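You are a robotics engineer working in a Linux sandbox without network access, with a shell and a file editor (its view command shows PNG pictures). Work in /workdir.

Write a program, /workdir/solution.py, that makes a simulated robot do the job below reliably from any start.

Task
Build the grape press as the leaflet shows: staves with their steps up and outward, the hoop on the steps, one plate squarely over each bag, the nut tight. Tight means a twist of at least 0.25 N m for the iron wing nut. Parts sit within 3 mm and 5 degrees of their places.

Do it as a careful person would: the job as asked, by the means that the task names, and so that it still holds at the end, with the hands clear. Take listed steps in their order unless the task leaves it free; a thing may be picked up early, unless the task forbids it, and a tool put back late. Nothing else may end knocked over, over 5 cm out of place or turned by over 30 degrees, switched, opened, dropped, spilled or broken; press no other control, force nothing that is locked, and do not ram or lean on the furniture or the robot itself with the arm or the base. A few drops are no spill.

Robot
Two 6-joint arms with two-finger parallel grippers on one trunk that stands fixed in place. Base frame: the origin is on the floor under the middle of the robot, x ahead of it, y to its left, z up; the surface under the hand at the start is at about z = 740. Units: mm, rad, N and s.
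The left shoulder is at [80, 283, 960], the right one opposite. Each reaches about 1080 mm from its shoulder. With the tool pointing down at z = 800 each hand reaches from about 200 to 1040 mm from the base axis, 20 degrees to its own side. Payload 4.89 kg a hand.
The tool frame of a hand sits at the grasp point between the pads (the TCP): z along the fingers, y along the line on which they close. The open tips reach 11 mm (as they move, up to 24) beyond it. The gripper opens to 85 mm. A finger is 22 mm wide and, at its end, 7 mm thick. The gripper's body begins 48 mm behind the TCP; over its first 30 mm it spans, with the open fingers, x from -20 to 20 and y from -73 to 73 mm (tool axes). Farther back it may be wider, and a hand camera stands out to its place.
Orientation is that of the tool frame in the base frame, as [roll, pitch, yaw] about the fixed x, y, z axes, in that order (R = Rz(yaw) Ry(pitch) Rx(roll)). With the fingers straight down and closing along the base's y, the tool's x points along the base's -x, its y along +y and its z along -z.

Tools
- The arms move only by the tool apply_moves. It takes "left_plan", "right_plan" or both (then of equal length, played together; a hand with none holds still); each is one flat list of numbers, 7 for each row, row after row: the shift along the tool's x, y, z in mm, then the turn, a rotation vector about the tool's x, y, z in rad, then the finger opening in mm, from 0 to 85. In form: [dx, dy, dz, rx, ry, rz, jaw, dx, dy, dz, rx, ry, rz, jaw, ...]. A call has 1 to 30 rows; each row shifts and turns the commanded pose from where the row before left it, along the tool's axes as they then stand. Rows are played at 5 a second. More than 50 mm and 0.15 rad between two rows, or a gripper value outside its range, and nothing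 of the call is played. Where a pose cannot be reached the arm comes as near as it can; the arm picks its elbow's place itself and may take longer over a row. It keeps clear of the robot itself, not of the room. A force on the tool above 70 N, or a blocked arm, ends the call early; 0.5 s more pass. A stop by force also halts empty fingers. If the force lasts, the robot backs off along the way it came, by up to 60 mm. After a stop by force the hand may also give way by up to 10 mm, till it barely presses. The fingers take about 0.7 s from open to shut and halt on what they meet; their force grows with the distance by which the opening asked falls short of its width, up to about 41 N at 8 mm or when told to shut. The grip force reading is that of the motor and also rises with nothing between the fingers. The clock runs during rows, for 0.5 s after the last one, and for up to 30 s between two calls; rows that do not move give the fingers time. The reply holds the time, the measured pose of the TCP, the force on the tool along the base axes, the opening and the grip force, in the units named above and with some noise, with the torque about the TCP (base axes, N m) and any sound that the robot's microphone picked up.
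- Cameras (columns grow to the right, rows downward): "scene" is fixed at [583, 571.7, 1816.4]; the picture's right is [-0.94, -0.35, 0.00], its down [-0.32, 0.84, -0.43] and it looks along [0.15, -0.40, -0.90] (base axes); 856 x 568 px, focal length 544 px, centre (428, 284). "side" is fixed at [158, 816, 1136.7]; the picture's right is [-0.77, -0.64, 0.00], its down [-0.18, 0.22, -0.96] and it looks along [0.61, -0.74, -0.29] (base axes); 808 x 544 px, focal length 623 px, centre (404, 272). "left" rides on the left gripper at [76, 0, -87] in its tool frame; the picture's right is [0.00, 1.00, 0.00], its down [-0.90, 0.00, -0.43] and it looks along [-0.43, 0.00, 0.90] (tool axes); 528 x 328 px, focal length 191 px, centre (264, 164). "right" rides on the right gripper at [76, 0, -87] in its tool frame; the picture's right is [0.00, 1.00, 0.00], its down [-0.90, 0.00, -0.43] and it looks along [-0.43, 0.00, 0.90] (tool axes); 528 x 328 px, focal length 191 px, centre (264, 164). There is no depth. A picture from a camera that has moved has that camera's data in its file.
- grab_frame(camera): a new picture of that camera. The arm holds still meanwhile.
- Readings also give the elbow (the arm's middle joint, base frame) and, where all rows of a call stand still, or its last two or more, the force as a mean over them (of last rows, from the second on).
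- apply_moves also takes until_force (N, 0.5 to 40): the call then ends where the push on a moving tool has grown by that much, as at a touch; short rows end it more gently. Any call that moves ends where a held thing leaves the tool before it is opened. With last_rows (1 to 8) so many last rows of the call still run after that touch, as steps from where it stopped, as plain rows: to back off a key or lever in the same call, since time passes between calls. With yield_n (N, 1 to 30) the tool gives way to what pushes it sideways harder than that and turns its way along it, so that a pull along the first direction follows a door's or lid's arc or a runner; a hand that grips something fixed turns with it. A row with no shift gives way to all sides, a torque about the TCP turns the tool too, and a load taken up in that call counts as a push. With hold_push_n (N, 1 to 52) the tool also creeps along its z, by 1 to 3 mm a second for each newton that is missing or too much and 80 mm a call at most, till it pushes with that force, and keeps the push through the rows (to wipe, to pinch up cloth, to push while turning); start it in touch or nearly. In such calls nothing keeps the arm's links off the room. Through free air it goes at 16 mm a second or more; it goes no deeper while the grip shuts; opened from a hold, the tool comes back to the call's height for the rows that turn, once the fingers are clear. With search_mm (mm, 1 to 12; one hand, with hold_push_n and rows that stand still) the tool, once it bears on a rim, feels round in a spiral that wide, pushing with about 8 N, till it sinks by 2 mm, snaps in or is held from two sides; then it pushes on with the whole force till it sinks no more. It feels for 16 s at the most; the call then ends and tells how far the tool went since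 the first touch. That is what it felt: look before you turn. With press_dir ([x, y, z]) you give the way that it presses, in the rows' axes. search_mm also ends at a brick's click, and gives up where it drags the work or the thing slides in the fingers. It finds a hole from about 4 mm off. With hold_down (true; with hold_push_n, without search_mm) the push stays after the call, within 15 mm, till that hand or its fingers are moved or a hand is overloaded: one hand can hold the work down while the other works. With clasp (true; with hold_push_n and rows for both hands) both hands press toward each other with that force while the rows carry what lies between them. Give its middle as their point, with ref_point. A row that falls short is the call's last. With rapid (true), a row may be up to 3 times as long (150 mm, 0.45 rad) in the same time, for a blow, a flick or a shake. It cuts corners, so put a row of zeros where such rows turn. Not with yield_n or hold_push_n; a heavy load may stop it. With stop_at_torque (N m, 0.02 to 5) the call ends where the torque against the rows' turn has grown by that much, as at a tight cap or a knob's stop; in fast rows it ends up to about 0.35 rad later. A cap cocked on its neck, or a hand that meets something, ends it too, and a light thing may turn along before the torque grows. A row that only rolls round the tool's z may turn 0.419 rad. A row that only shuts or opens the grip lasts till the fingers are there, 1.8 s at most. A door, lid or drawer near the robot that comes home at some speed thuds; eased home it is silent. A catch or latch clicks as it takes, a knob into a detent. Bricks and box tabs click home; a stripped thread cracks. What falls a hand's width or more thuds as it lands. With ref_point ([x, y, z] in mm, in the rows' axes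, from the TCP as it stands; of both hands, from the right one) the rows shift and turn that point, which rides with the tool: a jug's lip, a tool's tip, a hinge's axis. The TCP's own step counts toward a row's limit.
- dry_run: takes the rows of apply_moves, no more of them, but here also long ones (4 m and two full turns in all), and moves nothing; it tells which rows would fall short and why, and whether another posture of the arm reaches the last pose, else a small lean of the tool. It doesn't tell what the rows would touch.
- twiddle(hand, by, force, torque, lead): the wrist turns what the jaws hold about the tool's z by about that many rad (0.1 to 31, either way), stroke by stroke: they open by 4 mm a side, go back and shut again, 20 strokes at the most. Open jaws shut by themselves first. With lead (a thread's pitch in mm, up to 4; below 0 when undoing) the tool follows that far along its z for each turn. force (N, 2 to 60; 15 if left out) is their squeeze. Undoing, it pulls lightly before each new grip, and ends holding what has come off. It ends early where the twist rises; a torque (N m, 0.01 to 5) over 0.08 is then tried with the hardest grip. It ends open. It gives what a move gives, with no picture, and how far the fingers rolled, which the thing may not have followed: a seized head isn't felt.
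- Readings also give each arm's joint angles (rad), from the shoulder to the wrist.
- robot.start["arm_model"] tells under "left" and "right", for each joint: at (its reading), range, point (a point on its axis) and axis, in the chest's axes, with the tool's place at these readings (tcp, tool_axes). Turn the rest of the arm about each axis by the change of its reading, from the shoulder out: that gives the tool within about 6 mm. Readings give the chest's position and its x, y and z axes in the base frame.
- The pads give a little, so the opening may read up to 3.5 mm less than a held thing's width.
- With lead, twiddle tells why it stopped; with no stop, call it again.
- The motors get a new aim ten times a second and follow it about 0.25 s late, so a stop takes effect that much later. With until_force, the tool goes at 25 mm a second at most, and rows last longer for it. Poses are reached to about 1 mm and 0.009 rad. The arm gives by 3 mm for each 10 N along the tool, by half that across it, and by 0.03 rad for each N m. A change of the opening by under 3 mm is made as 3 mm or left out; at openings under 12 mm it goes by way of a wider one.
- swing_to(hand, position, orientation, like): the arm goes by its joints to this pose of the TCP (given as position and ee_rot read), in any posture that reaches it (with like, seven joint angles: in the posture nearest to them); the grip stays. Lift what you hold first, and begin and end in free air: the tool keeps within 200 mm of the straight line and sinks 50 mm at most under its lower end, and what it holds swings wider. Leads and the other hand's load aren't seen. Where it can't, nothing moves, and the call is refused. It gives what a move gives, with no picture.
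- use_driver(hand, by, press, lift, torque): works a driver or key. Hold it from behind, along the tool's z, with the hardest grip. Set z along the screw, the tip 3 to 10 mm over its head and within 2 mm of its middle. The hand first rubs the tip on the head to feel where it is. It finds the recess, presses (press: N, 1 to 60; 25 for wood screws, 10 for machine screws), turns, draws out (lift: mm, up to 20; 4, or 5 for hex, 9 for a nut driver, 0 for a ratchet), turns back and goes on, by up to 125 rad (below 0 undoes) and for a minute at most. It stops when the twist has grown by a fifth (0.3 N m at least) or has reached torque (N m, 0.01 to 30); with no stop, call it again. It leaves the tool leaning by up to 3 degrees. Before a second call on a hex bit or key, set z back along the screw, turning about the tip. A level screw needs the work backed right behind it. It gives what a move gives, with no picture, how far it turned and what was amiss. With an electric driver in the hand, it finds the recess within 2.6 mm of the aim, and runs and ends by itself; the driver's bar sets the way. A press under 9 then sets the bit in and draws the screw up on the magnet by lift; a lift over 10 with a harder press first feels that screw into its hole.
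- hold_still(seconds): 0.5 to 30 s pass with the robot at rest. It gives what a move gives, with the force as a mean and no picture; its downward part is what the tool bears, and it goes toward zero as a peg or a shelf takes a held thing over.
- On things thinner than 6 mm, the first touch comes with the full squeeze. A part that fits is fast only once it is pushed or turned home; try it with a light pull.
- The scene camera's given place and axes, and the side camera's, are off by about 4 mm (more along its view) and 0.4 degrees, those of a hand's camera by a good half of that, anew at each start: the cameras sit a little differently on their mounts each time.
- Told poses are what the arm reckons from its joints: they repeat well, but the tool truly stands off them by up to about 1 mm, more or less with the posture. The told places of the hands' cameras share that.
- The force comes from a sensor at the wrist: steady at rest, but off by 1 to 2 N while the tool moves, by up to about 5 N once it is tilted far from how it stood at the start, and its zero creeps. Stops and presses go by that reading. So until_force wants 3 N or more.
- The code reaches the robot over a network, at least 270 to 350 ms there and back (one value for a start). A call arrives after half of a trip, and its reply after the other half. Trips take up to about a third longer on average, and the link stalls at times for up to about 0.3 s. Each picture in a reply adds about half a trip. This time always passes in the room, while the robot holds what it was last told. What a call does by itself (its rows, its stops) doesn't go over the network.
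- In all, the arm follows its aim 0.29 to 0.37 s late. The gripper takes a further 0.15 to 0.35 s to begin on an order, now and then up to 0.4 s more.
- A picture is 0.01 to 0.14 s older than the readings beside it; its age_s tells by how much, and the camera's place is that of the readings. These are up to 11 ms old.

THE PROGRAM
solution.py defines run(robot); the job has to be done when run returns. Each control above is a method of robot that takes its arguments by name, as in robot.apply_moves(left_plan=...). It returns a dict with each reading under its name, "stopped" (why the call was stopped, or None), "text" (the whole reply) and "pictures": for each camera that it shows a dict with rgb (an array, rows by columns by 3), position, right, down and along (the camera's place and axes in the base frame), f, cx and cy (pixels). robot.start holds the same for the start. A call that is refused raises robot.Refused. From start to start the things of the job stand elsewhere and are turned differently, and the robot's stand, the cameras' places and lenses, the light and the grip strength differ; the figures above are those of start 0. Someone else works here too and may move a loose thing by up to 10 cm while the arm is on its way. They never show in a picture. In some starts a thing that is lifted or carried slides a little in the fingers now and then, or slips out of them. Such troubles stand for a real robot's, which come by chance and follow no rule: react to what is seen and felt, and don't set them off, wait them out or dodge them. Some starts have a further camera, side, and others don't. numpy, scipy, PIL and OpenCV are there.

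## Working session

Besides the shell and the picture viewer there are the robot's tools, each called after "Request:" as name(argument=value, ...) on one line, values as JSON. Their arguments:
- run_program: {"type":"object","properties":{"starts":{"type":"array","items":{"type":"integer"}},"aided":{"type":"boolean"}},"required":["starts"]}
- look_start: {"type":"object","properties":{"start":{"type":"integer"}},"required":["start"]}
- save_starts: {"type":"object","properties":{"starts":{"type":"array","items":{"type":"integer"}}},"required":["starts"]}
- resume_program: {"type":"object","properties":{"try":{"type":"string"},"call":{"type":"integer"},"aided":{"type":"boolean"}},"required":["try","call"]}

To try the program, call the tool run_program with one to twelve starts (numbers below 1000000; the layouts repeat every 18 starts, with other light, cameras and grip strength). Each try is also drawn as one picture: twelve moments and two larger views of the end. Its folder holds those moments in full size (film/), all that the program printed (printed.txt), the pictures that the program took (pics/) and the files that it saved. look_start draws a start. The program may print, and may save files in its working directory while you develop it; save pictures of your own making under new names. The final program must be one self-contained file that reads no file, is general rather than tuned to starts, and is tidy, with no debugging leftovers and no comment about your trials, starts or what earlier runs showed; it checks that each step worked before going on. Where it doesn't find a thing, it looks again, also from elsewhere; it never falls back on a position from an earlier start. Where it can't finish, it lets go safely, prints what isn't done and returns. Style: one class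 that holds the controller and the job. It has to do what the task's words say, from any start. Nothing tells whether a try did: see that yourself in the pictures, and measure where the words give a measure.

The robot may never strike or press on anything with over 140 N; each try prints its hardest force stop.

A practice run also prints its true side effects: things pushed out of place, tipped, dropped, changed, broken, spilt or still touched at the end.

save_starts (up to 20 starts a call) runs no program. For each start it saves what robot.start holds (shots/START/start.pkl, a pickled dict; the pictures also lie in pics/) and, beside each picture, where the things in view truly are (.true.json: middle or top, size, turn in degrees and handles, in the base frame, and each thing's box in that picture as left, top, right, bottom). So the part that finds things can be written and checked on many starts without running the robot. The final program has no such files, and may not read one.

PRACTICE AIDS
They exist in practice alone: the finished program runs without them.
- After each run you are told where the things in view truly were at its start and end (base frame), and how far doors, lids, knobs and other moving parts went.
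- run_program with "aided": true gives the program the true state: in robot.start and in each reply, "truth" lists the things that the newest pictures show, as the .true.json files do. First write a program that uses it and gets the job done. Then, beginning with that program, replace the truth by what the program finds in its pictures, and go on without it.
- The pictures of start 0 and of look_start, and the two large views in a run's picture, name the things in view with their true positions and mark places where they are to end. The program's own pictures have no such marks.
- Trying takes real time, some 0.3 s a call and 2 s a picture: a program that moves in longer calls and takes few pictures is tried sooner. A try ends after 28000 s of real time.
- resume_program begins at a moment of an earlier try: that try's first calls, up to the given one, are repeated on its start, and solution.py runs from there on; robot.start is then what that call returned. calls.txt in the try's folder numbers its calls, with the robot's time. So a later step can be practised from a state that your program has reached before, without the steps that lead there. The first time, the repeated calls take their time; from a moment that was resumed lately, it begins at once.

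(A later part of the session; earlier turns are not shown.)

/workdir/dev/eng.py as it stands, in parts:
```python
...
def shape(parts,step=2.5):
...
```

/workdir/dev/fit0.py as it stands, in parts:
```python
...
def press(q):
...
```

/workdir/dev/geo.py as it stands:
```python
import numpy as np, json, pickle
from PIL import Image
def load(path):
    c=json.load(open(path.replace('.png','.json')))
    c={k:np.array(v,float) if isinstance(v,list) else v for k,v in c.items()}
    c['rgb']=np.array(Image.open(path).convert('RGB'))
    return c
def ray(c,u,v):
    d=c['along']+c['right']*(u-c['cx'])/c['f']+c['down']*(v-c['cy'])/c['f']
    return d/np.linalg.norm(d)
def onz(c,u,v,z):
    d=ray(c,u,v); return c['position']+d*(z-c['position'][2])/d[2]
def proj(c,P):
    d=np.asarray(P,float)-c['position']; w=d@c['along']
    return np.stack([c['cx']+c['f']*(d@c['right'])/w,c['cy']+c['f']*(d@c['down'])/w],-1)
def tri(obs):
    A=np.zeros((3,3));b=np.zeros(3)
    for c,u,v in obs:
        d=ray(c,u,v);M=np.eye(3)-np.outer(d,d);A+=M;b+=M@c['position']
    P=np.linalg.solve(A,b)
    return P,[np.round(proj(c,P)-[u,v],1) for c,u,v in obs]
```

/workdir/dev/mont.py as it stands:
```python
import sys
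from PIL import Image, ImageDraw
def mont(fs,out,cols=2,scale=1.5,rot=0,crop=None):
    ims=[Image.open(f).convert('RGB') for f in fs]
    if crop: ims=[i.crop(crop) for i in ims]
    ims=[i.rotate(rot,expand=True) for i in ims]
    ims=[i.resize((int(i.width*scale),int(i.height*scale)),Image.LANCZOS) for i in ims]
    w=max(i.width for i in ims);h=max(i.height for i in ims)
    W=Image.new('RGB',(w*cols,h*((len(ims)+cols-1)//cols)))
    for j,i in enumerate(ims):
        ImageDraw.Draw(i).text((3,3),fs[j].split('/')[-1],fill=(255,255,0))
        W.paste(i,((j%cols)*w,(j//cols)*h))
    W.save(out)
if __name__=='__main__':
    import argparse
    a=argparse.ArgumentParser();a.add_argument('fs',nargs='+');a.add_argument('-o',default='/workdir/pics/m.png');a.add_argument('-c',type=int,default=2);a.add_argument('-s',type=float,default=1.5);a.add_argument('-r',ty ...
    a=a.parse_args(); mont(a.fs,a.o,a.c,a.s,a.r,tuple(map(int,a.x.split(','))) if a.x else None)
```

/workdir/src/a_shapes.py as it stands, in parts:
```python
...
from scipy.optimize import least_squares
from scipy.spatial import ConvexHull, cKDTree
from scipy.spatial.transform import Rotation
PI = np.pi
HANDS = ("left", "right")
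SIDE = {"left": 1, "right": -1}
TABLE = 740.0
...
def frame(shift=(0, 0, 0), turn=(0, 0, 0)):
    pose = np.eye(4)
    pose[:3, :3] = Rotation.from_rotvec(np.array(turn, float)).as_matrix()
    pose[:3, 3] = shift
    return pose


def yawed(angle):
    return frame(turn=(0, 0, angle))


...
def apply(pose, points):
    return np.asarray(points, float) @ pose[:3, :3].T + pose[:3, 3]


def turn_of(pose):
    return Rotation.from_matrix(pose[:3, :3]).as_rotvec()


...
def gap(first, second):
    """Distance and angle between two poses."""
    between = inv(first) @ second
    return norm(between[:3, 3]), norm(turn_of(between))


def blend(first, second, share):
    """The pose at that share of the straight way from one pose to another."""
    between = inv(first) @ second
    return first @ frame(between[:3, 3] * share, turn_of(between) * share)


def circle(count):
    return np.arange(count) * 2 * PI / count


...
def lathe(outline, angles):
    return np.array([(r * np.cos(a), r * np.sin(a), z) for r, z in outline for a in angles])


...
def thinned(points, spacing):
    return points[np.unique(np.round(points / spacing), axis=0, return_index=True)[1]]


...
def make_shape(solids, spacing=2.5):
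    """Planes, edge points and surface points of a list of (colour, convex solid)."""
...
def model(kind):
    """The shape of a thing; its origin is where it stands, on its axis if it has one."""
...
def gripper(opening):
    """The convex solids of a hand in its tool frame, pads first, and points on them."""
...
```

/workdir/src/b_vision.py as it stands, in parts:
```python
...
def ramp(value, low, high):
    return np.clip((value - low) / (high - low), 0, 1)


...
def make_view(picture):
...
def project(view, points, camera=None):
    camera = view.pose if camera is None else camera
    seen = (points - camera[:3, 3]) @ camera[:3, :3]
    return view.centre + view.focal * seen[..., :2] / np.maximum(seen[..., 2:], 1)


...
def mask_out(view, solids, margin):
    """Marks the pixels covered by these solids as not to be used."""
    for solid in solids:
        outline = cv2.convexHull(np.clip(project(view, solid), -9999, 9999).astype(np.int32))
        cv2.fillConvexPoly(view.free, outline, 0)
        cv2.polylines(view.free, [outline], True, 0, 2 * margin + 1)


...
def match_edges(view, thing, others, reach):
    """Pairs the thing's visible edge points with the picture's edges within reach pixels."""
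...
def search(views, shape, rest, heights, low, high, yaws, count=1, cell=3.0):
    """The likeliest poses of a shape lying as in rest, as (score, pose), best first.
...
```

```bash
cd /workdir; cat > src/c_arm.py <<'EOF'


# ---------------------------------------------------------------- arms and paths

DOWN = frame(turn=(0, PI, 0))
SHOULDER = {hand: np.array([60.0, 420.0 * SIDE[hand], 960.0]) for hand in HANDS}
UPPER_ARM, FOREARM, WRIST_ASIDE, WRIST_AHEAD, HAND_LENGTH = 425.0, 392.0, 134.0, 100.0, 242.0
SPIN_LIMIT = 2.98
MAP_LOW, MAP_HIGH = np.array([330, -760]), np.array([1330, 760])
MARGINS = np.array([0, 2, 4, 7, 12, 20, 32])
BALL = thinned(lathe([(np.sin(a), np.cos(a)) for a in np.linspace(0, PI, 7)], circle(12)), 0.3)


def joints_for(hand, tools):
    """Heading, shoulder, elbow, pitch, roll and spin for tool poses, and which are in reach."""
    tools = np.array(tools)
    x, y, z = (tools[:, :3, 3] - HAND_LENGTH * tools[:, :3, 2] - SHOULDER[hand]).T
    out = np.maximum(np.hypot(x, y), 2 * WRIST_ASIDE)
    heading = np.arctan2(y, x) + SIDE[hand] * np.arcsin(WRIST_ASIDE / out)
    turn = (Rotation.from_euler("z", -heading[:, None])
            * Rotation.from_matrix((tools @ DOWN)[:, :3, :3]))
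    pitch, roll, spin = turn.as_euler("YXZ").T
    ahead = np.sqrt(out ** 2 - WRIST_ASIDE ** 2) - WRIST_AHEAD * np.cos(pitch)
    up = z + WRIST_AHEAD * np.sin(pitch)
    cosine = (ahead ** 2 + up ** 2 - UPPER_ARM ** 2 - FOREARM ** 2) / (2 * UPPER_ARM * FOREARM)
    elbow = np.arccos(np.clip(cosine, -1, 1))
    shoulder = np.arctan2(ahead, up) - np.arctan2(FOREARM * np.sin(elbow),
                                                  UPPER_ARM + FOREARM * np.cos(elbow))
    fine = ((elbow > 0.17) & (elbow < 2.45) & (out > 2.5 * WRIST_ASIDE) & (pitch > -1.35)
            & (pitch < 0.85) & (np.abs(roll) < 1.15) & (np.abs(spin) < SPIN_LIMIT + 0.02))
    return np.column_stack([heading, shoulder, elbow, pitch, roll, spin]), fine


def postures(hand, joints):
    """The tool poses at these joint angles, and the middles of balls that fill the arm."""
    heading, shoulder, elbow, pitch = joints.T[:4, :, None]
    up = np.array([0, 0, 1])
    ahead = np.cos(heading) * (1, 0, 0) + np.sin(heading) * (0, 1, 0)
    bend = SHOULDER[hand] + UPPER_ARM * (np.sin(shoulder) * ahead + np.cos(shoulder) * up)
    first = bend + FOREARM * (np.sin(shoulder + elbow) * ahead + np.cos(shoulder + elbow) * up)
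    second = first + WRIST_ASIDE * SIDE[hand] * np.cross(ahead, up)
    third = second + WRIST_AHEAD * (np.cos(pitch) * ahead - np.sin(pitch) * up)
    tools = np.tile(np.eye(4), (len(joints), 1, 1))
    turn = Rotation.from_euler("z", heading) * Rotation.from_euler("YXZ", joints[:, 3:])
    tools[:, :3, :3] = turn.as_matrix() @ DOWN[:3, :3]
    tools[:, :3, 3] = third + HAND_LENGTH * tools[:, :3, 2]
    links = [(bend, first, 7), (first, second, 3), (second, third, 3),
             (third, third + 70 * tools[:, :3, 2], 2)]
    return tools, np.stack([a + (b - a) * share for a, b, count in links
                            for share in np.linspace(0, 1, count)], axis=1)


def relief(things):
    """Maps of how high one must be to keep each of the margins from the things and the table."""
    points = np.vstack([apply(thing.pose, thing.shape.cloud) for thing in things])
    heights = np.full(MAP_HIGH - MAP_LOW, TABLE * 10, np.int16)
    np.maximum.at(heights, map_cells(points), (points[:, 2] * 10).astype(np.int16))
    layers = []
    for margin, step in zip(MARGINS[1:], np.diff(MARGINS)):
        span = np.arange(-step, step + 1)
        heights = cv2.dilate(heights, (np.hypot(*np.meshgrid(span, span)) < step + 0.3).astype("B"))
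        layers.append(heights + np.int16(margin * 9 - 10))
    return np.stack(layers, axis=2)


def map_cells(points):
    cells = np.clip(points[..., :2] - MAP_LOW, 0, MAP_HIGH - MAP_LOW - 1).astype(np.int32)
    return cells[..., 0], cells[..., 1]


def placed(poses, cloud):
    """The cloud of points at each of the poses."""
    return cloud @ poses[:, :3, :3].transpose(0, 2, 1) + poses[:, None, :3, 3]


def room(layers, clouds):
    """For each cloud of points, the widest margin that it keeps."""
    return MARGINS[(clouds[..., 2:] * 10 > layers[map_cells(clouds)]).all(axis=1).sum(axis=1)]


def arm_room(hand, joints, layers, cloud):
    """The margin that the arm and the cloud that rides on its tool keep at each posture."""
    tools, balls = postures(hand, joints)
    arm = (balls[:, 3:, None] + 60 * BALL).reshape(len(tools), -1, 3)
    return np.minimum(room(layers, placed(tools, cloud)), room(layers, arm))


def tool_room(hand, tools, layers, cloud):
    """The same for tool poses; it is -1 where they are out of reach."""
    joints, fine = joints_for(hand, tools)
    margins = np.full(len(joints), -1)
    if fine.any():
        margins[fine] = arm_room(hand, joints[fine], layers, cloud)
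    return margins


def stride(first, second):
    """About how far the hand's points travel between two postures."""
    return norm((first - second) * (800, 700, 400, 300, 250, 110), axis=-1)


def route(hand, start, goal, layers, cloud, risk):
    """The cheapest clear way between two tool poses, or None.

    It is a list of legs, each with its postures and their margins. Narrow places cost
    extra, and so does what risk says of the tool poses.
    """
    poses = [start, goal]
    for end in (start, goal):
        home = (SHOULDER[hand] - end[:3, 3]) * (1, 1, 0)
        home /= norm(home)
        shifts = [home * back + (0, 0, up) for back, up in
                  ((0, 30), (0, 60), (0, 100), (0, 140), (0, 200), (40, 0), (40, 100), (90, 40),
                   (90, 150), (160, 120), (160, 240))]
        shifts += [np.array([45 * np.cos(a), 45 * np.sin(a), 15]) for a in circle(8)]
        poses += [frame(shift) @ end for shift in shifts + [-70 * end[:3, 2], -140 * end[:3, 2]]]
    nodes, fine = joints_for(hand, poses)
    margins = arm_room(hand, nodes, layers, cloud)
    least = min(4, *margins[:2])
    nodes = np.vstack([nodes[:2], nodes[2:][(fine & (margins >= max(least, 4)))[2:]]])
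    costs, legs = stride(nodes[:, None], nodes) + 40, {}
    for _ in range(400):
        total, came = dijkstra(costs, indices=0, return_predecessors=True)
        if total[1] > 1e5:
            break
        way = [1]
        while way[0]:
            way.insert(0, came[way[0]])
        pairs = list(zip(way, way[1:]))
        if all(pair in legs for pair in pairs):
            return [legs[pair] for pair in pairs]
        for a, b in set(pairs) - set(legs):
            length = stride(nodes[a], nodes[b])
            joints = np.linspace(nodes[a], nodes[b], int(length / 14) + 3)
            margins = arm_room(hand, joints, layers, cloud)
            away = np.minimum(stride(joints, nodes[0]), stride(joints, nodes[1]))
            needed = np.where(away < 25, least, np.where(away < 220, max(least, 2), 12))
            dear = 3 * ramp(margins, 32, 2) ** 2 + risk(postures(hand, joints)[0])
            costs[a, b] += length * dear.mean() + 1e6 * (margins < needed).any()
            legs[a, b] = Record(joints=joints, margins=margins)
    return None


def paced(hand, leg, speed):
    """Tool poses along a leg, a row apart: slow at its ends and in narrow places."""
    tools = postures(hand, leg.joints)[0]
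    steps = np.array([gap(a, b) for a, b in zip(tools, tools[1:])])
    way = np.append(0, np.cumsum(np.maximum(steps[:, 0], steps[:, 1] * 320) + 1e-6))
    limits = np.clip(leg.margins * 2.0, 10, speed)
    limits[[0, -1]] = 5
    marks = [0.0]
    while marks[-1] < way[-1]:
        pace = np.sqrt(limits ** 2 + 16 * np.abs(way - marks[-1])).min()
        marks.append(marks[-1] + min(pace, speed))
    marks = np.array(marks[1:]) * way[-1] / marks[-1]
    joints = np.column_stack([np.interp(marks, way, column) for column in leg.joints.T])
    return list(postures(hand, joints)[0])
EOF
sed -i 's/^from scipy.spatial import ConvexHull, cKDTree/from scipy.sparse.csgraph import dijkstra\nfrom scipy.spatial import ConvexHull/' src/a_shapes.py
cat > dev/base.py <<'EOF'
import pickle,sys,time,json,glob,os
exec(''.join(open(f).read() for f in sorted(glob.glob('/workdir/src/*.py'))))
np.set_printoptions(precision=2,suppress=True,linewidth=200)
sys.path.insert(0,'/workdir/dev')
from eng import sheet
from geo import load
def tool_of(d,h): return frame(d[h+'_position'],Rotation.from_euler('xyz',d[h+'_ee_rot']).as_rotvec())
def start(s): return pickle.load(open(f'/workdir/shots/{s}/start.pkl','rb'))
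def overlay(v,things,scale=3,crop=None,rot=True,others=()):
    im=cv2.resize(np.clip(v.image,0,255).astype(np.uint8),None,fx=scale,fy=scale,interpolation=cv2.INTER_CUBIC);allp=[]
    for t in things:
        m=match_edges(v,t,[o for o in list(things)+list(others) if o is not t],1.5)
        if not m: continue
        px=project(v,apply(t.pose,m.points));allp.append(px)
        for q,h,o in zip(px,m.hit,m.outline):
            cv2.circle(im,tuple(int(round(x*16)) for x in (q+.5)*scale-.5),14,((0,255,0) if o else (0,255,255)) if h else (255,0,255) if o else (255,255,0),-1,cv2.LINE_AA,4)
    if crop is True and allp:
        a=np.vstack(allp);crop=[*np.maximum(a.min(0)-12,0),*(a.max(0)+12)]
    if crop and crop is not True: im=im[int(crop[1]*scale):int(crop[3]*scale),int(crop[0]*scale):int(crop[2]*scale)]
    return im[::-1,::-1] if rot else im
EOF
cd dev; python - <<'EOF'
exec(open('base.py').read())
for s in range(18):
    d=start(s)
    o=[]
    for h in HANDS:
        T=tool_of(d,h);q,f=joints_for(h,[T]);T2=postures(h,q)[0][0]
        a=np.array(d[h+'_joint angles'])
        o.append((np.abs(T2-T).max().round(6),f[0],(q[0][[0,1,2,5]]*[-SIDE[h],1,1,SIDE[h]]-a[[0,1,3,6]]).round(3),T[:3,3].round()))
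    print(s,d['chest position'],*o[0],*o[1],list(d['pictures']))
t=time.time();th=[Record(shape=model(k),pose=frame((750,0,740))) for k in('press','spindle')];print(time.time()-t)
t=time.time();L=relief(th);print(time.time()-t,L.shape)
print(len(gripper(20).cloud),len(BALL),{k:len(model(k).cloud) for k in 'press stave bag hoop plate block nut leaflet rack'.split()})
t=time.time();r=route('left',frame((750,200,800))@DOWN,frame((750,-150,800))@DOWN,L,gripper(20).cloud,lambda t:0);print(time.time()-t)
for leg in r: print(np.array([p[:3,3] for p in paced('left',leg,42)]).round().tolist(),leg.margins)
EOF
```

```text
0 [-0.1, -0.0, 960.1] 0.0 True [-0.  0. -0.  0.] [ 570.  357. 1145.] 0.0 True [ 0. -0.  0. -0.] [ 620. -210. 1085.] ['scene', 'right', 'left', 'side']
1 [-0.0, 0.2, 960.1] 0.0 True [-0. -0.  0.  0.] [ 530.  332. 1107.] 0.0 True [ 0.  0. -0.  0.] [ 547. -121. 1129.] ['scene', 'right', 'left', 'side']
2 [-0.0, 0.0, 959.9] 0.0 True [ 0. -0.  0. -0.] [ 525.  448. 1071.] 0.0 True [-0.  0. -0. -0.] [ 549. -111. 1067.] ['scene', 'right', 'left', 'side']
3 [0.0, -0.1, 960.1] 0.0 True [-0.  0. -0. -0.] [ 560.  292. 1092.] 0.0 True [ 0.  0. -0.  0.] [ 545. -130. 1106.] ['scene', 'right', 'left', 'side']
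4 [0.1, 0.1, 960.1] 0.0 True [ 0.  0.  0. -0.] [ 638.  298. 1082.] 0.0 True [-0. -0. -0.  0.] [ 652. -258. 1100.] ['scene', 'right', 'left', 'side']
5 [-0.1, -0.1, 960.1] 0.0 True [ 0.  0. -0.  0.] [ 619.  278. 1103.] 0.0 True [-0.  0. -0. -0.] [ 596. -234. 1123.] ['scene', 'right', 'left', 'side']
6 [-0.1, -0.0, 959.8] 0.0 True [-0.  0.  0. -0.] [ 507.  240. 1116.] 0.0 True [-0. -0. -0. -0.] [ 459. -118. 1169.] ['scene', 'right', 'left', 'side']
7 [-0.0, -0.1, 960.0] 0.0 True [-0. -0. -0. -0.] [ 514.  336. 1065.] 0.0 True [0. 0. 0. 0.] [ 556.  -71. 1112.] ['scene', 'right', 'left', 'side']
8 [0.2, 0.1, 960.0] 0.0 True [ 0.  0.  0. -0.] [ 565.  337. 1155.] 0.0 True [ 0. -0.  0.  0.] [ 528. -189. 1164.] ['scene', 'right', 'left', 'side']
9 [-0.2, 0.1, 960.1] 0.0 True [ 0. -0. -0. -0.] [ 545.  130. 1085.] 0.0 True [-0. -0.  0. -0.] [ 501. -250. 1121.] ['scene', 'right', 'left', 'side']
10 [0.1, 0.0, 960.0] 0.0 True [ 0.  0.  0. -0.] [ 636.  452. 1095.] 0.0 True [-0.  0.  0. -0.] [ 542. -144. 1156.] ['scene', 'right', 'left', 'side']
11 [-0.2, -0.1, 960.2] 0.0 True [0. 0. 0. 0.] [ 526.  194. 1082.] 0.0 True [-0.  0.  0.  0.] [ 597. -252. 1136.] ['scene', 'right', 'left', 'side']
12 [-0.0, 0.1, 960.1] 0.0 True [-0. -0.  0. -0.] [ 516.  218. 1171.] 0.0 True [ 0. -0. -0. -0.] [ 593. -235. 1121.] ['scene', 'right', 'left', 'side']
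13 [-0.1, 0.0, 960.1] 0.0 True [-0. -0. -0. -0.] [ 454.  330. 1132.] 0.0 True [-0.  0.  0. -0.] [ 554.  -85. 1097.] ['scene', 'right', 'left', 'side']
14 [-0.0, -0.0, 960.0] 0.0 True [ 0.  0. -0. -0.] [ 568.  320. 1114.] 0.0 True [ 0. -0.  0. -0.] [ 616. -125. 1076.] ['scene', 'right', 'left', 'side']
15 [-0.2, 0.1, 960.0] 0.0 True [ 0. -0. -0. -0.] [ 498.  258. 1068.] 0.0 True [-0.  0. -0. -0.] [ 540. -152. 1167.] ['scene', 'right', 'left', 'side']
16 [-0.1, -0.0, 960.0] 0.0 True [ 0. -0.  0. -0.] [ 542.  287. 1080.] 0.0 True [-0. -0. -0. -0.] [ 579. -191. 1074.] ['scene', 'right', 'left', 'side']
17 [0.2, 0.1, 960.1] 0.0 True [-0. -0. -0. -0.] [ 510.  232. 1152.] 0.0 True [-0. -0. -0. -0.] [ 541. -149. 1117.] ['scene', 'right', 'left', 'side']
0.30075883865356445
0.047318458557128906 (1000, 1520, 6)
3208 54 {'press': 13877, 'stave': 2369, 'bag': 3337, 'hoop': 3496, 'plate': 3859, 'block': 3975, 'nut': 3016, 'leaflet': 5656, 'rack': 4854}
2.120131254196167
[[750.0, 196.0, 803.0], [749.0, 188.0, 809.0], [747.0, 176.0, 820.0], [745.0, 159.0, 834.0], [740.0, 137.0, 853.0], [732.0, 110.0, 877.0], [720.0, 80.0, 903.0], [707.0, 53.0, 929.0], [691.0, 27.0, 955.0], [673.0, 1.0, 982.0], [655.0, -20.0, 1006.0], [641.0, -35.0, 1024.0], [630.0, -45.0, 1036.0], [627.0, -48.0, 1040.0]] [32 32 32 32 20 20 32 32 32 32 20 20 20 20 20 20 32 32 32 32 32 32 32 32 32 32 32 32]
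[[630.0, -50.0, 1037.0], [636.0, -55.0, 1031.0], [647.0, -63.0, 1021.0], [660.0, -73.0, 1006.0], [677.0, -86.0, 986.0], [696.0, -101.0, 958.0], [715.0, -116.0, 925.0], [731.0, -130.0, 890.0], [741.0, -140.0, 862.0], [747.0, -147.0, 841.0], [750.0, -150.0, 830.0]] [32 32 32 32 32 32 32 32 32 32 32 32 32 32 32 32 32 32 32 32 32 32 32 32 32 32 32 32 32 32 32 32 32 32 32 20 20 20]
[[750.0, -150.0, 825.0], [750.0, -150.0, 815.0], [750.0, -150.0, 800.0]] [20 12 12  7]
```

```bash
cd /workdir; python - <<'EOF'
import re
s=open('src/c_arm.py').read()
a=s.index('def relief(');b=s.index('def arm_room(')
s=s[:a]+'''def map_cells(points):
    x, y = (np.clip(points[..., i] - MAP_LOW[i], 0, MAP_SIZE[i] - 1).astype(np.int32) for i in (0, 1))
    return x * MAP_SIZE[1] + y


def relief(things):
    """Maps of how high one must be to keep each of the margins from the things and the table."""
    heights = np.full(MAP_SIZE, TABLE, np.float32)
    for thing in things:
        points = apply(thing.pose, thing.shape.cloud).astype(np.float32)
        np.maximum.at(heights.reshape(-1), map_cells(points), points[:, 2])
    layers = []
    for margin, step in zip(MARGINS[1:], np.diff(MARGINS)):
        span = np.arange(-step, step + 1)
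        heights = cv2.dilate(heights, np.uint8(np.hypot(*np.meshgrid(span, span)) < step + 0.3))
        layers.append(heights.ravel() + np.float32(0.9 * margin - 1))
    return np.array(layers)


def placed(poses, cloud):
    """The cloud of points at each of the poses."""
    poses = poses.astype(np.float32)
    return cloud.astype(np.float32) @ poses[:, :3, :3].transpose(0, 2, 1) + poses[:, None, :3, 3]


def room(layers, clouds):
    """For each cloud of points, the widest margin that it keeps."""
    cells, heights = map_cells(clouds), clouds[..., 2]
    near = np.nonzero(heights <= layers[-1][cells])
    kept = np.full(len(clouds), len(layers))
    np.minimum.at(kept, near[0], (heights[near] > layers[:, cells[near]]).sum(axis=0))
    return MARGINS[kept]


'''+s[b:]
s=s.replace("MAP_LOW, MAP_HIGH = np.array([330, -760]), np.array([1330, 760])","MAP_LOW, MAP_SIZE = (330, -760), (1000, 1520)")
s=s.replace("costs, legs = stride(nodes[:, None], nodes) + 40, {}","costs, legs = 1.35 * stride(nodes[:, None], nodes) + 50, {}")
s=s.replace("costs[a, b] += length * dear.mean() + 1e6 * (margins < needed).any()","costs[a, b] = length * (1 + dear.mean()) + 50 + 1e6 * (margins < needed).any()")
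open('src/c_arm.py','w').write(s)
EOF
cd dev; python - <<'EOF'
exec(open('base.py').read())
th=[Record(shape=model(k),pose=frame((750,0,740))) for k in('press','spindle')]
t=time.time();L=relief(th);print(time.time()-t,L.shape)
t=time.time();r=route('left',frame((750,200,800))@DOWN,frame((750,-150,800))@DOWN,L,gripper(20).cloud,lambda t:0);print(time.time()-t)
for leg in r: print(np.array([p[:3,3] for p in paced('left',leg,42)]).round().tolist(),leg.margins)
EOF
python mont.py ../runs/005_start0/pics/0{05,07,10,14,16,21,26,28,49,52,55,59}_*.png -c 3 -s 1.1 -r 180
```

```text
0.08253264427185059 (6, 1520000)
0.35960936546325684
[[753.0, 203.0, 802.0], [760.0, 210.0, 805.0], [771.0, 221.0, 810.0], [782.0, 232.0, 815.0]] [32 32 32 32 32 32 32]
[[784.0, 227.0, 816.0], [788.0, 218.0, 818.0], [793.0, 203.0, 822.0], [800.0, 182.0, 826.0], [807.0, 154.0, 833.0], [812.0, 126.0, 839.0], [814.0, 100.0, 845.0], [815.0, 67.0, 852.0], [814.0, 37.0, 859.0], [811.0, 13.0, 864.0], [806.0, -14.0, 870.0], [798.0, -47.0, 877.0], [788.0, -75.0, 883.0], [778.0, -98.0, 888.0], [765.0, -124.0, 894.0], [755.0, -142.0, 898.0], [750.0, -150.0, 900.0]] [32 32 32 32 32 32 32 32 32 32 20 20 12 20 20 20 20 20 20 20 32 32 20 12 12 12 20 20 20 20 20 20 20 20 20 20 12 20 20 20 32 32 32 32 32 32 32]
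[[750.0, -150.0, 895.0], [751.0, -151.0, 886.0], [752.0, -151.0, 870.0], [752.0, -151.0, 848.0], [751.0, -151.0, 822.0], [750.0, -150.0, 805.0], [750.0, -150.0, 800.0]] [32 32 32 32 20 20 12  7]
```

View /workdir/pics/m.png

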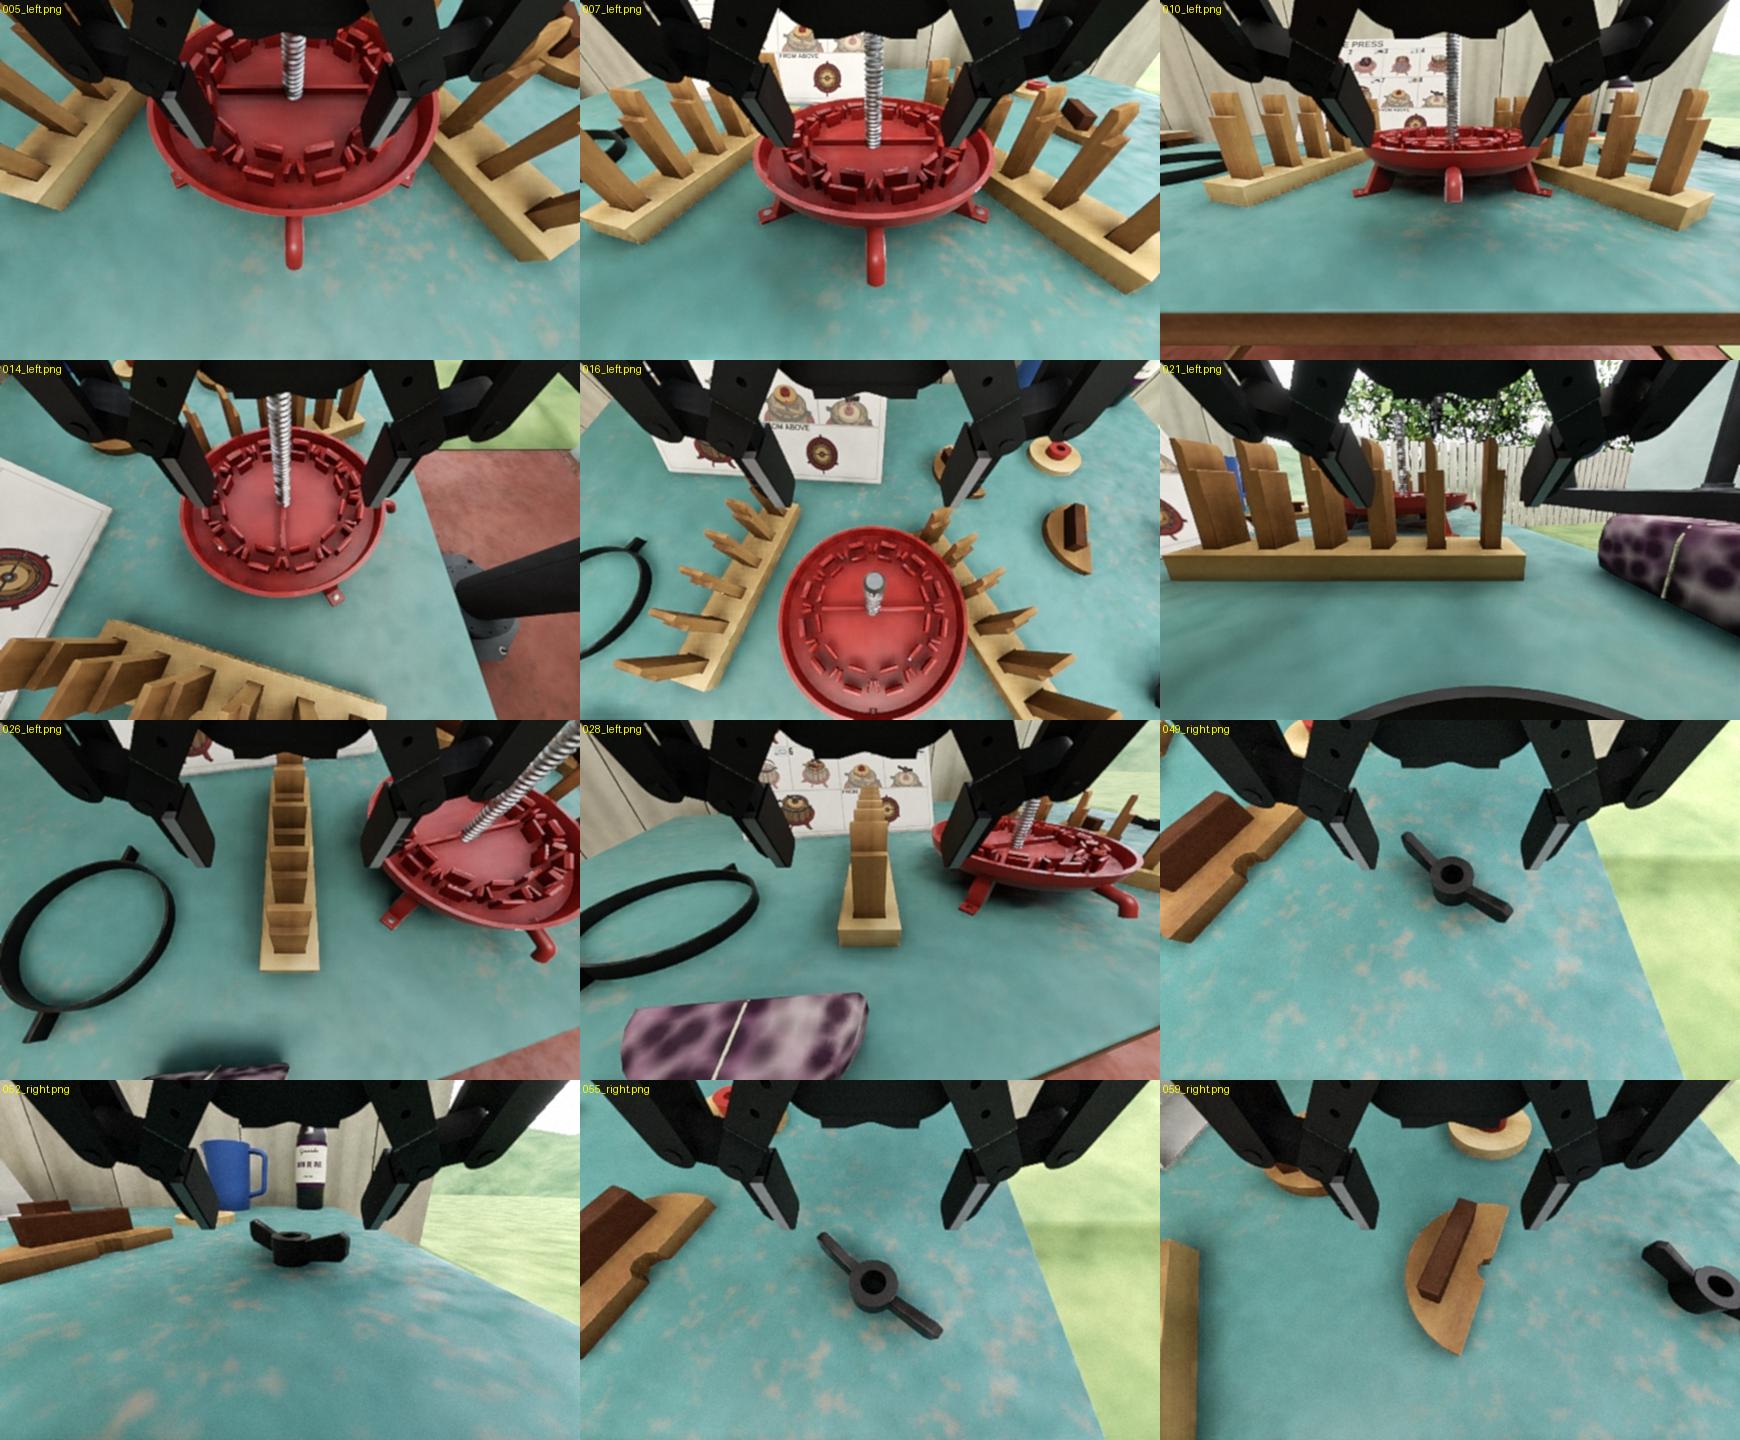

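```bash
cd /workdir; cat > src/e_job.py <<'EOF'


# ---------------------------------------------------------------- the job

class Trouble(Exception):
    """A step did not go as planned."""


def make_thing(kind, pose):
    return Record(kind=kind, shape=model(kind), pose=pose, done=False)


def pointing_down(position, yaw=0.0):
    return frame(position) @ yawed(yaw) @ DOWN


class PressBuilder:
    """Drives the two arms and builds the press."""

    def __init__(self, robot):
        self.robot, self.reading = robot, robot.start
        self.aim = {hand: self.tool(hand) for hand in HANDS}
        self.jaw = dict.fromkeys(HANDS, 85)
        self.camera_error = {}
        self.things, self.press, self.load = [], None, None

    # ------------------------------------------------------------ moving

    def tool(self, hand):
        turn = Rotation.from_euler("xyz", self.reading[hand + "_ee_rot"])
        return frame(self.reading[hand + "_position"], turn.as_rotvec())

    def play(self, hand, poses, **options):
        """Moves through the poses, a row each; tells why it stopped early, if it did."""
        for first in range(0, len(poses), 30):
            rows = []
            for pose in poses[first:first + 30]:
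                step = inv(self.aim[hand]) @ pose
                rows += [*step[:3, 3], *turn_of(step), self.jaw[hand]]
                self.aim[hand] = pose
            self.reading = self.robot.apply_moves(**{hand + "_plan": list(map(float, rows))},
                                                  **options)
            if self.reading["stopped"]:
                self.aim[hand] = self.tool(hand)
                return self.reading["stopped"]
        return None

    def line(self, hand, goal, speed=20.0, **options):
        """Moves straight to the goal, by at most speed mm a row."""
        start = self.aim[hand]
        distance, angle = gap(start, goal)
        count = int(max(distance / speed, angle / 0.1) * 1.4) + 1
        shares = np.arange(1, count + 1) / count
        shares -= 0.06 * np.sin(2 * PI * shares)
        return self.play(hand, [blend(start, goal, share) for share in shares] + [goal], **options)

    def set_jaw(self, hand, opening):
        self.jaw[hand] = opening
        self.play(hand, [self.aim[hand]])
        return self.reading[hand + "_gripper_width"]

    def others(self, *left_out):
        return [thing for thing in self.things if all(thing is not other for other in left_out)]

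    def travel(self, hand, goal):
        """Goes to the goal on a clear way, with what the hand holds."""
        cloud = gripper(self.jaw[hand]).cloud
        things = self.things
        legs = route(hand, self.aim[hand], goal, relief(things), cloud, lambda tools: np.zeros(1))
        if legs is None:
            raise Trouble("no clear way for the arm")
        for leg in legs:
            poses = paced(hand, leg, 44)
            stopped = self.play(hand, poses + poses[-1:] * (leg is legs[-1]))
            if stopped:
                raise Trouble(f"the arm was stopped: {stopped}")

    def park(self, hand):
        rest = pointing_down((430, 480 * SIDE[hand], TABLE + 370))
        if gap(self.aim[hand], rest)[0] > 5:
            self.travel(hand, rest)

    # ------------------------------------------------------------ looking

    def view_of(self, camera, picture):
        """A picture with its camera's true place, and with the robot masked out."""
        view = make_view(picture)
        view.camera = camera
        for hand in HANDS:
            tool, opening = self.tool(hand), round(self.reading[hand + "_gripper_width"])
            solids = [apply(tool, solid) for solid in gripper(min(opening, 85)).solids]
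            if hand == camera:
                view.pose = view.told @ self.camera_error.get(hand, np.eye(4))
                mask_out(view, solids[:12], 1 if hand in self.camera_error else 4)
            elif camera not in HANDS:
                balls = postures(hand, joints_for(hand, [tool])[0])[1][0]
                mask_out(view, solids + [ball + 68 * BALL for ball in balls], 3)
        return view

    def look(self, camera):
        self.reading = self.robot.grab_frame(camera=camera)
        return self.view_of(camera, self.reading["pictures"][camera])

    def look_from(self, hand, pose):
        self.travel(hand, pose)
        return self.look(hand)

    def survey(self):
        views = [self.view_of(*item) for item in self.robot.start["pictures"].items()]
        _, pose = search(views, model("press"), np.eye(4), [44], (450, -350), (1050, 350), [0])[0]
        middle = pose[:3, 3]
        self.things = [Record(shape=make_shape([("wood", box((-250, 180), (-600, 600), (0, 110)))], 12), pose=pose),
                       make_thing("spindle", pose)]
        self.park("right")
        for hand in HANDS:
            side = SIDE[hand]
            for shift in ((-60, 430 * side, 370), (-10, 190 * side, 370)):
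                self.look_from(hand, pointing_down(middle + shift))
            for height, yaw in ((235, 1.0), (235, -1.7), (235, -2.95), (150, -0.3)):
                self.look_from(hand, pointing_down(middle + (-60, 0, height), yaw * side))
            self.park(hand)
        self.look("scene")


def run(robot):
    PressBuilder(robot).survey()
EOF
cat > dev/hook.py <<'EOF'

# ---- dev hook
import pickle as _pk, time as _time, traceback as _tb
np.set_printoptions(precision=2,suppress=True,linewidth=200)
class _Spy:
    def __init__(s,r):
        s.r=r;s.start=r.start;s.Refused=r.Refused;s.n=0;s.log=[];s.owner=None;s.t0=_time.time()
        s.keep('start',{},r.start)
    def keep(s,name,kw,o):
        d={k:v for k,v in o.items() if k!='pictures'}
        d['pictures']={c:{k:v for k,v in p.items() if k!='rgb'} for c,p in o.get('pictures',{}).items()}
        s.log.append((name,kw,d))
    def __getattr__(s,name):
        f=getattr(s.r,name)
        def g(**kw):
            s.n+=1
            try: o=f(**kw)
            except s.Refused as e:
                print(f'#{s.n} REFUSED {name} {e}');s.log.append((name,kw,str(e)));raise
            s.keep(name,kw,o)
            if name!='grab_frame' and name!='dry_run':
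                h='left' if 'left_plan' in kw or kw.get('hand')=='left' else 'right'
                n=len(kw.get(h+'_plan',[]))//7;opt={k:v for k,v in kw.items() if 'plan' not in k}
                extra=[l for l in o['text'].splitlines() if l.split(':')[0] not in s.start or l.startswith('sound')]
                print(f"#{s.n} t{o['t']:.0f} {h[0]} n{n}",np.array(o[h+'_position']).round(1),'F',o[h+'_force'],'w',o[h+'_gripper_width'],o[h+'_grasp_force'],opt or '',o['stopped'] or '',' | '.join(extra)[:260])
            else: print(f'#{s.n} {name}',kw.get('camera',''))
            return o
        return g
_run=run
def run(robot):
    spy=_Spy(robot)
    try: (globals().get('dev_run') or _run)(spy)
    except Exception: _tb.print_exc(file=__import__('sys').stdout)
    finally:
        _pk.dump(spy.log,open('log.pkl','wb'))
        print('real time',round(_time.time()-spy.t0),'cpu',round(_time.process_time()))
        print(' '*2500)
EOF
cat > build.sh <<'EOF'
#!/bin/bash
# ./build.sh [final | extra dev files]
cd /workdir
if [ "$1" = final ]; then cat src/*.py > solution.py; else cat src/*.py dev/hook.py "$@" > solution.py; fi
python -m py_compile solution.py && wc -l solution.py
EOF
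chmod +x build.sh; ./build.sh
```

```text
774 solution.py
```

Request:
run_program(starts=[0,1])

```text
start 0: the program ran to its end; ended at 8 s after 3 calls; force stops 0; side effects: none; picture: runs/006_start0/film.png
truly, at the start (base frame, mm): stave middle [689.0, 220.0, 796.0], turned 165.0 degrees; stave middle [733.0, 208.0, 796.0], turned 165.0 degrees; stave middle [778.0, 196.0, 796.0], turned 165.0 degrees; stave middle [822.0, 183.0, 796.0], turned 165.0 degrees; stave middle [867.0, 171.0, 796.0], turned 165.0 degrees; stave middle [911.0, 159.0, 796.0], turned 165.0 degrees; stave middle [650.0, -191.0, 796.0], turned -154.0 degrees; stave middle [691.0, -170.0, 796.0], turned -154.0 degrees; stave middle [732.0, -150.0, 796.0], turned -154.0 degrees; stave middle [774.0, -129.0, 796.0], turned -154.0 degrees; stave middle [815.0, -109.0, 796.0], turned -154.0 degrees; stave middle [856.0, -88.0, 796.0], turned -154.0 degrees; iron hoop middle [768.0, 419.0, 748.0], turned -21.0 degrees; grape bag middle [587.0, 307.0, 765.0], turned 79.0 degrees; half plate middle [878.0, -325.0, 759.0], turned -21.0 degrees; grape bag middle [656.0, -400.0, 765.0], turned -96.0 degrees
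truly, at the end (base frame, mm): stave middle [689.0, 220.0, 796.0], turned 165.0 degrees; stave middle [733.0, 208.0, 796.0], turned 165.0 degrees; stave middle [778.0, 196.0, 796.0], turned 165.0 degrees; stave middle [822.0, 183.0, 796.0], turned 165.0 degrees; stave middle [867.0, 171.0, 796.0], turned 165.0 degrees; stave middle [911.0, 159.0, 796.0], turned 165.0 degrees; stave middle [650.0, -191.0, 796.0], turned -154.0 degrees; stave middle [691.0, -170.0, 796.0], turned -154.0 degrees; stave middle [732.0, -150.0, 796.0], turned -154.0 degrees; stave middle [774.0, -129.0, 796.0], turned -154.0 degrees; stave middle [815.0, -109.0, 796.0], turned -154.0 degrees; stave middle [856.0, -88.0, 796.0], turned -154.0 degrees; iron hoop middle [768.0, 419.0, 748.0], turned -21.0 degrees; grape bag middle [587.0, 307.0, 765.0], turned 79.0 degrees; half plate middle [878.0, -325.0, 759.0], turned -21.0 degrees; grape bag middle [656.0, -400.0, 765.0], turned -96.0 degrees

start 1: the program ran to its end; ended at 9 s after 3 calls; force stops 0; side effects: none; picture: runs/006_start1/film.png
truly, at the start (base frame, mm): stave middle [765.0, 281.0, 796.0], turned 158.0 degrees; stave middle [808.0, 264.0, 796.0], turned 158.0 degrees; stave middle [851.0, 246.0, 796.0], turned 158.0 degrees; stave middle [893.0, 229.0, 796.0], turned 158.0 degrees; stave middle [936.0, 212.0, 796.0], turned 158.0 degrees; stave middle [979.0, 195.0, 796.0], turned 158.0 degrees; stave middle [642.0, -48.0, 796.0], turned -179.0 degrees; stave middle [688.0, -47.0, 796.0], turned -179.0 degrees; stave middle [734.0, -46.0, 796.0], turned -179.0 degrees; stave middle [780.0, -45.0, 796.0], turned -179.0 degrees; stave middle [826.0, -44.0, 796.0], turned -179.0 degrees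; stave middle [872.0, -43.0, 796.0], turned -179.0 degrees; iron hoop middle [851.0, 476.0, 748.0], turned -111.0 degrees; grape bag middle [668.0, 212.0, 765.0], turned -82.0 degrees; half plate middle [771.0, -223.0, 759.0], turned -89.0 degrees; grape bag middle [641.0, -194.0, 765.0], turned -92.0 degrees
truly, at the end (base frame, mm): stave middle [765.0, 281.0, 796.0], turned 158.0 degrees; stave middle [808.0, 264.0, 796.0], turned 158.0 degrees; stave middle [851.0, 246.0, 796.0], turned 158.0 degrees; stave middle [893.0, 229.0, 796.0], turned 158.0 degrees; stave middle [936.0, 212.0, 796.0], turned 158.0 degrees; stave middle [979.0, 195.0, 796.0], turned 158.0 degrees; stave middle [642.0, -48.0, 796.0], turned -179.0 degrees; stave middle [688.0, -47.0, 796.0], turned -179.0 degrees; stave middle [734.0, -46.0, 796.0], turned -179.0 degrees; stave middle [780.0, -45.0, 796.0], turned -179.0 degrees; stave middle [826.0, -44.0, 796.0], turned -179.0 degrees; stave middle [872.0, -43.0, 796.0], turned -179.0 degrees; iron hoop middle [851.0, 476.0, 748.0], turned -111.0 degrees; grape bag middle [668.0, 212.0, 765.0], turned -82.0 degrees; half plate middle [771.0, -223.0, 759.0], turned -89.0 degrees; grape bag middle [641.0, -194.0, 765.0], turned -92.0 degrees
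```

```bash
cd /workdir; cat runs/006_start0/printed.txt | cut -c1-400 | head -40; cat runs/006_start0/calls.txt; ls runs/006_start0
```

```text
#1 t4 r n14 [ 430.2 -479.9 1110. ] F [0.6, 1.1, -0.3] w 85.2 0.0   right joints allow a turn about the tool's z of: [3.491, -2.443]
#2 t7 l n9 [ 689.7  431.3 1109.6] F [-0.4, 0.2, -0.2] w 85.2 0.0   left joints allow a turn about the tool's z of: [2.793, -3.142]
#3 grab_frame left
Traceback (most recent call last):
  File "solution.py", line 769, in run
    try: (globals().get('dev_run') or _run)(spy)
         ~~~~~~~~~~~~~~~~~~~~~~~~~~~~~~~~~~^^^^^
  File "solution.py", line 737, in run
    PressBuilder(robot).survey()
    ~~~~~~~~~~~~~~~~~~~~~~~~~~^^
  File "solution.py", line 729, in survey
    self.look_from(hand, pointing_down(middle + shift))
    ~~~~~~~~~~~~~~^^^^^^^^^^^^^^^^^^^^^^^^^^^^^^^^^^^^^
  File "solution.py", line 717, in look_from
    return self.look(hand)
           ~~~~~~~~~^^^^^^
  File "solution.py", line 713, in look
    return self.view_of(camera, self.reading["pictures"][camera])
           ~~~~~~~~~~~~^^^^^^^^^^^^^^^^^^^^^^^^^^^^^^^^^^^^^^^^^^
  File "solution.py", line 701, in view_of
    tool, opening = self.tool(hand), round(self.reading[hand + "_gripper_width"])
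                    ~~~~~~~~~^^^^^^
  File "solution.py", line 641, in tool
    turn = Rotation.from_euler("xyz", self.reading[hand + "_ee_rot"])
                                      ~~~~~~~~~~~~^^^^^^^^^^^^^^^^^^
KeyError: 'left_ee_rot'
real time 11 cpu 1
                                                                                                                                                                                                                                                                                                                                                                                                                
1 4.2 s apply_moves
2 7.0 s apply_moves
3 7.3 s grab_frame
calls.txt
film
film.png
log.pkl
pics
printed.txt
solution.py
```

```bash
cd /workdir; python - <<'EOF'
s=open('src/e_job.py').read()
s=s.replace("self.robot, self.reading = robot, robot.start","self.robot, self.reading = robot, dict(robot.start)")
s=s.replace('''        self.reading = self.robot.grab_frame(camera=camera)
        return self.view_of(camera, self.reading["pictures"][camera])''','''        return self.view_of(camera, self.robot.grab_frame(camera=camera)["pictures"][camera])''')
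s=s.replace('''            self.reading = self.robot.apply_moves(**{hand + "_plan": list(map(float, rows))},
                                                  **options)
''','''            plan = {hand + "_plan": [float(value) for value in rows]}
            self.reading.update(self.robot.apply_moves(**plan, **options))
''')
open('src/e_job.py','w').write(s)
s=open('dev/hook.py').read()
s=s.replace("if l.split(':')[0] not in s.start or l.startswith('sound')]","if (l.split(':')[0] not in s.start or l.startswith('sound')) and 'joints allow' not in l]")
open('dev/hook.py','w').write(s)
import pickle
L=pickle.load(open('runs/006_start0/log.pkl','rb'));print(L[2][2]['text']);print(L[3][2])
exec(open('dev/base.py').read())
for s in (0,1,2,3,4,5):
    d=start(s)
    print([( (M:=inv(tool_of(d,h))@make_view(d['pictures'][h]).told)[:3,3].round(1),M[:3,2].round(3),d['pictures'][h]['f']) for h in HANDS])
EOF
./build.sh
```

```text
t: 7.0
left_position: [689.7, 431.3, 1109.6]
left_ee_rot: [3.141, 0.0, 3.142]
left_force: [-0.4, 0.2, -0.2]
left_wrist_torque: [-0.04, -0.05, -0.02]
left_gripper_width: 85.2
left_grasp_force: 0.0
left_joint angles: [-0.232, 0.297, 0.0, 1.312, 1.607, 1.571, -0.232]
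left_elbow: [181.8, 441.8, 1367.2]
right_position: [430.3, -479.8, 1110.1]
right_ee_rot: [3.141, 0.0, 3.14]
right_force: [0.2, 1.3, -0.4]
right_wrist_torque: [-0.18, 0.05, 0.01]
right_gripper_width: 85.2
right_grasp_force: 0.0
right_joint angles: [-0.525, -0.339, 0.0, 1.932, 1.592, 1.573, -0.524]
right_elbow: [-59.0, -342.9, 1360.9]
left joints allow a turn about the tool's z of: [2.793, -3.142]
chest position: [-0.1, -0.0, 960.1]
chest axes: [[1.0, 0.0, 0.0], [0.0, 1.0, 0.0], [0.0, 0.0, 1.0]]
{'stopped': None, 'text': 'taken', 'taken': '', 'pictures': {'left': {'position': array([ 614.5,  431. , 1197.1]), 'right': array([-0.0011,  1.    , -0.0012]), 'down': array([0.9024, 0.0015, 0.4309]), 'along': array([ 4.309e-01, -6.000e-04, -9.024e-01]), 'f': 191.3, 'cx': 264.0, 'cy': 164.0, 'age_s': 0.107}}}
[(array([ 75.5,  -0.1, -87.4]), array([-0.43, -0.  ,  0.9 ]), 191.3), (array([ 75.5,   0.6, -87.3]), array([-0.43, -0.  ,  0.9 ]), 191.3)]
[(array([ 75.8,   0.5, -87.2]), array([-0.43,  0.  ,  0.9 ]), 191.3), (array([ 76.9,  -1.1, -87.4]), array([-0.43,  0.  ,  0.9 ]), 191.3)]
[(array([ 75.7,   0.2, -87.3]), array([-0.43, -0.  ,  0.9 ]), 191.3), (array([ 76.1,  -1.1, -87.1]), array([-0.43,  0.  ,  0.9 ]), 191.3)]
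[(array([ 75.3,   0.1, -87.1]), array([-0.43,  0.  ,  0.9 ]), 191.3), (array([ 76.8,   0.7, -86.8]), array([-0.43,  0.  ,  0.9 ]), 191.3)]
[(array([ 75.4,  -0.3, -87.2]), array([-0.43, -0.  ,  0.9 ]), 191.3), (array([ 75.4,   0.7, -87.1]), array([-0.43, -0.  ,  0.9 ]), 191.3)]
[(array([ 76. ,  -0. , -87.2]), array([-0.43, -0.  ,  0.9 ]), 191.3), (array([ 74.8,  -0.2, -87.2]), array([-0.43,  0.  ,  0.9 ]), 191.3)]
773 solution.py
```

Request:
run_program(starts=[0])

```text
start 0: the program ran to its end; ended at 79 s after 30 calls; force stops 0; side effects: none; picture: runs/007_start0/film.png
truly, at the start (base frame, mm): stave middle [689.0, 220.0, 796.0], turned 165.0 degrees; stave middle [733.0, 208.0, 796.0], turned 165.0 degrees; stave middle [778.0, 196.0, 796.0], turned 165.0 degrees; stave middle [822.0, 183.0, 796.0], turned 165.0 degrees; stave middle [867.0, 171.0, 796.0], turned 165.0 degrees; stave middle [911.0, 159.0, 796.0], turned 165.0 degrees; stave middle [650.0, -191.0, 796.0], turned -154.0 degrees; stave middle [691.0, -170.0, 796.0], turned -154.0 degrees; stave middle [732.0, -150.0, 796.0], turned -154.0 degrees; stave middle [774.0, -129.0, 796.0], turned -154.0 degrees; stave middle [815.0, -109.0, 796.0], turned -154.0 degrees; stave middle [856.0, -88.0, 796.0], turned -154.0 degrees; iron hoop middle [768.0, 419.0, 748.0], turned -21.0 degrees; grape bag middle [587.0, 307.0, 765.0], turned 79.0 degrees; half plate middle [878.0, -325.0, 759.0], turned -21.0 degrees; grape bag middle [656.0, -400.0, 765.0], turned -96.0 degrees
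truly, at the end (base frame, mm): stave middle [689.0, 220.0, 796.0], turned 165.0 degrees; stave middle [733.0, 208.0, 796.0], turned 165.0 degrees; stave middle [778.0, 196.0, 796.0], turned 165.0 degrees; stave middle [822.0, 183.0, 796.0], turned 165.0 degrees; stave middle [867.0, 171.0, 796.0], turned 165.0 degrees; stave middle [911.0, 159.0, 796.0], turned 165.0 degrees; stave middle [650.0, -191.0, 796.0], turned -154.0 degrees; stave middle [691.0, -170.0, 796.0], turned -154.0 degrees; stave middle [732.0, -150.0, 796.0], turned -154.0 degrees; stave middle [774.0, -129.0, 796.0], turned -154.0 degrees; stave middle [815.0, -109.0, 796.0], turned -154.0 degrees; stave middle [856.0, -88.0, 796.0], turned -154.0 degrees; iron hoop middle [768.0, 419.0, 748.0], turned -21.0 degrees; grape bag middle [587.0, 307.0, 765.0], turned 79.0 degrees; half plate middle [878.0, -325.0, 759.0], turned -21.0 degrees; grape bag middle [656.0, -400.0, 765.0], turned -96.0 degrees
```

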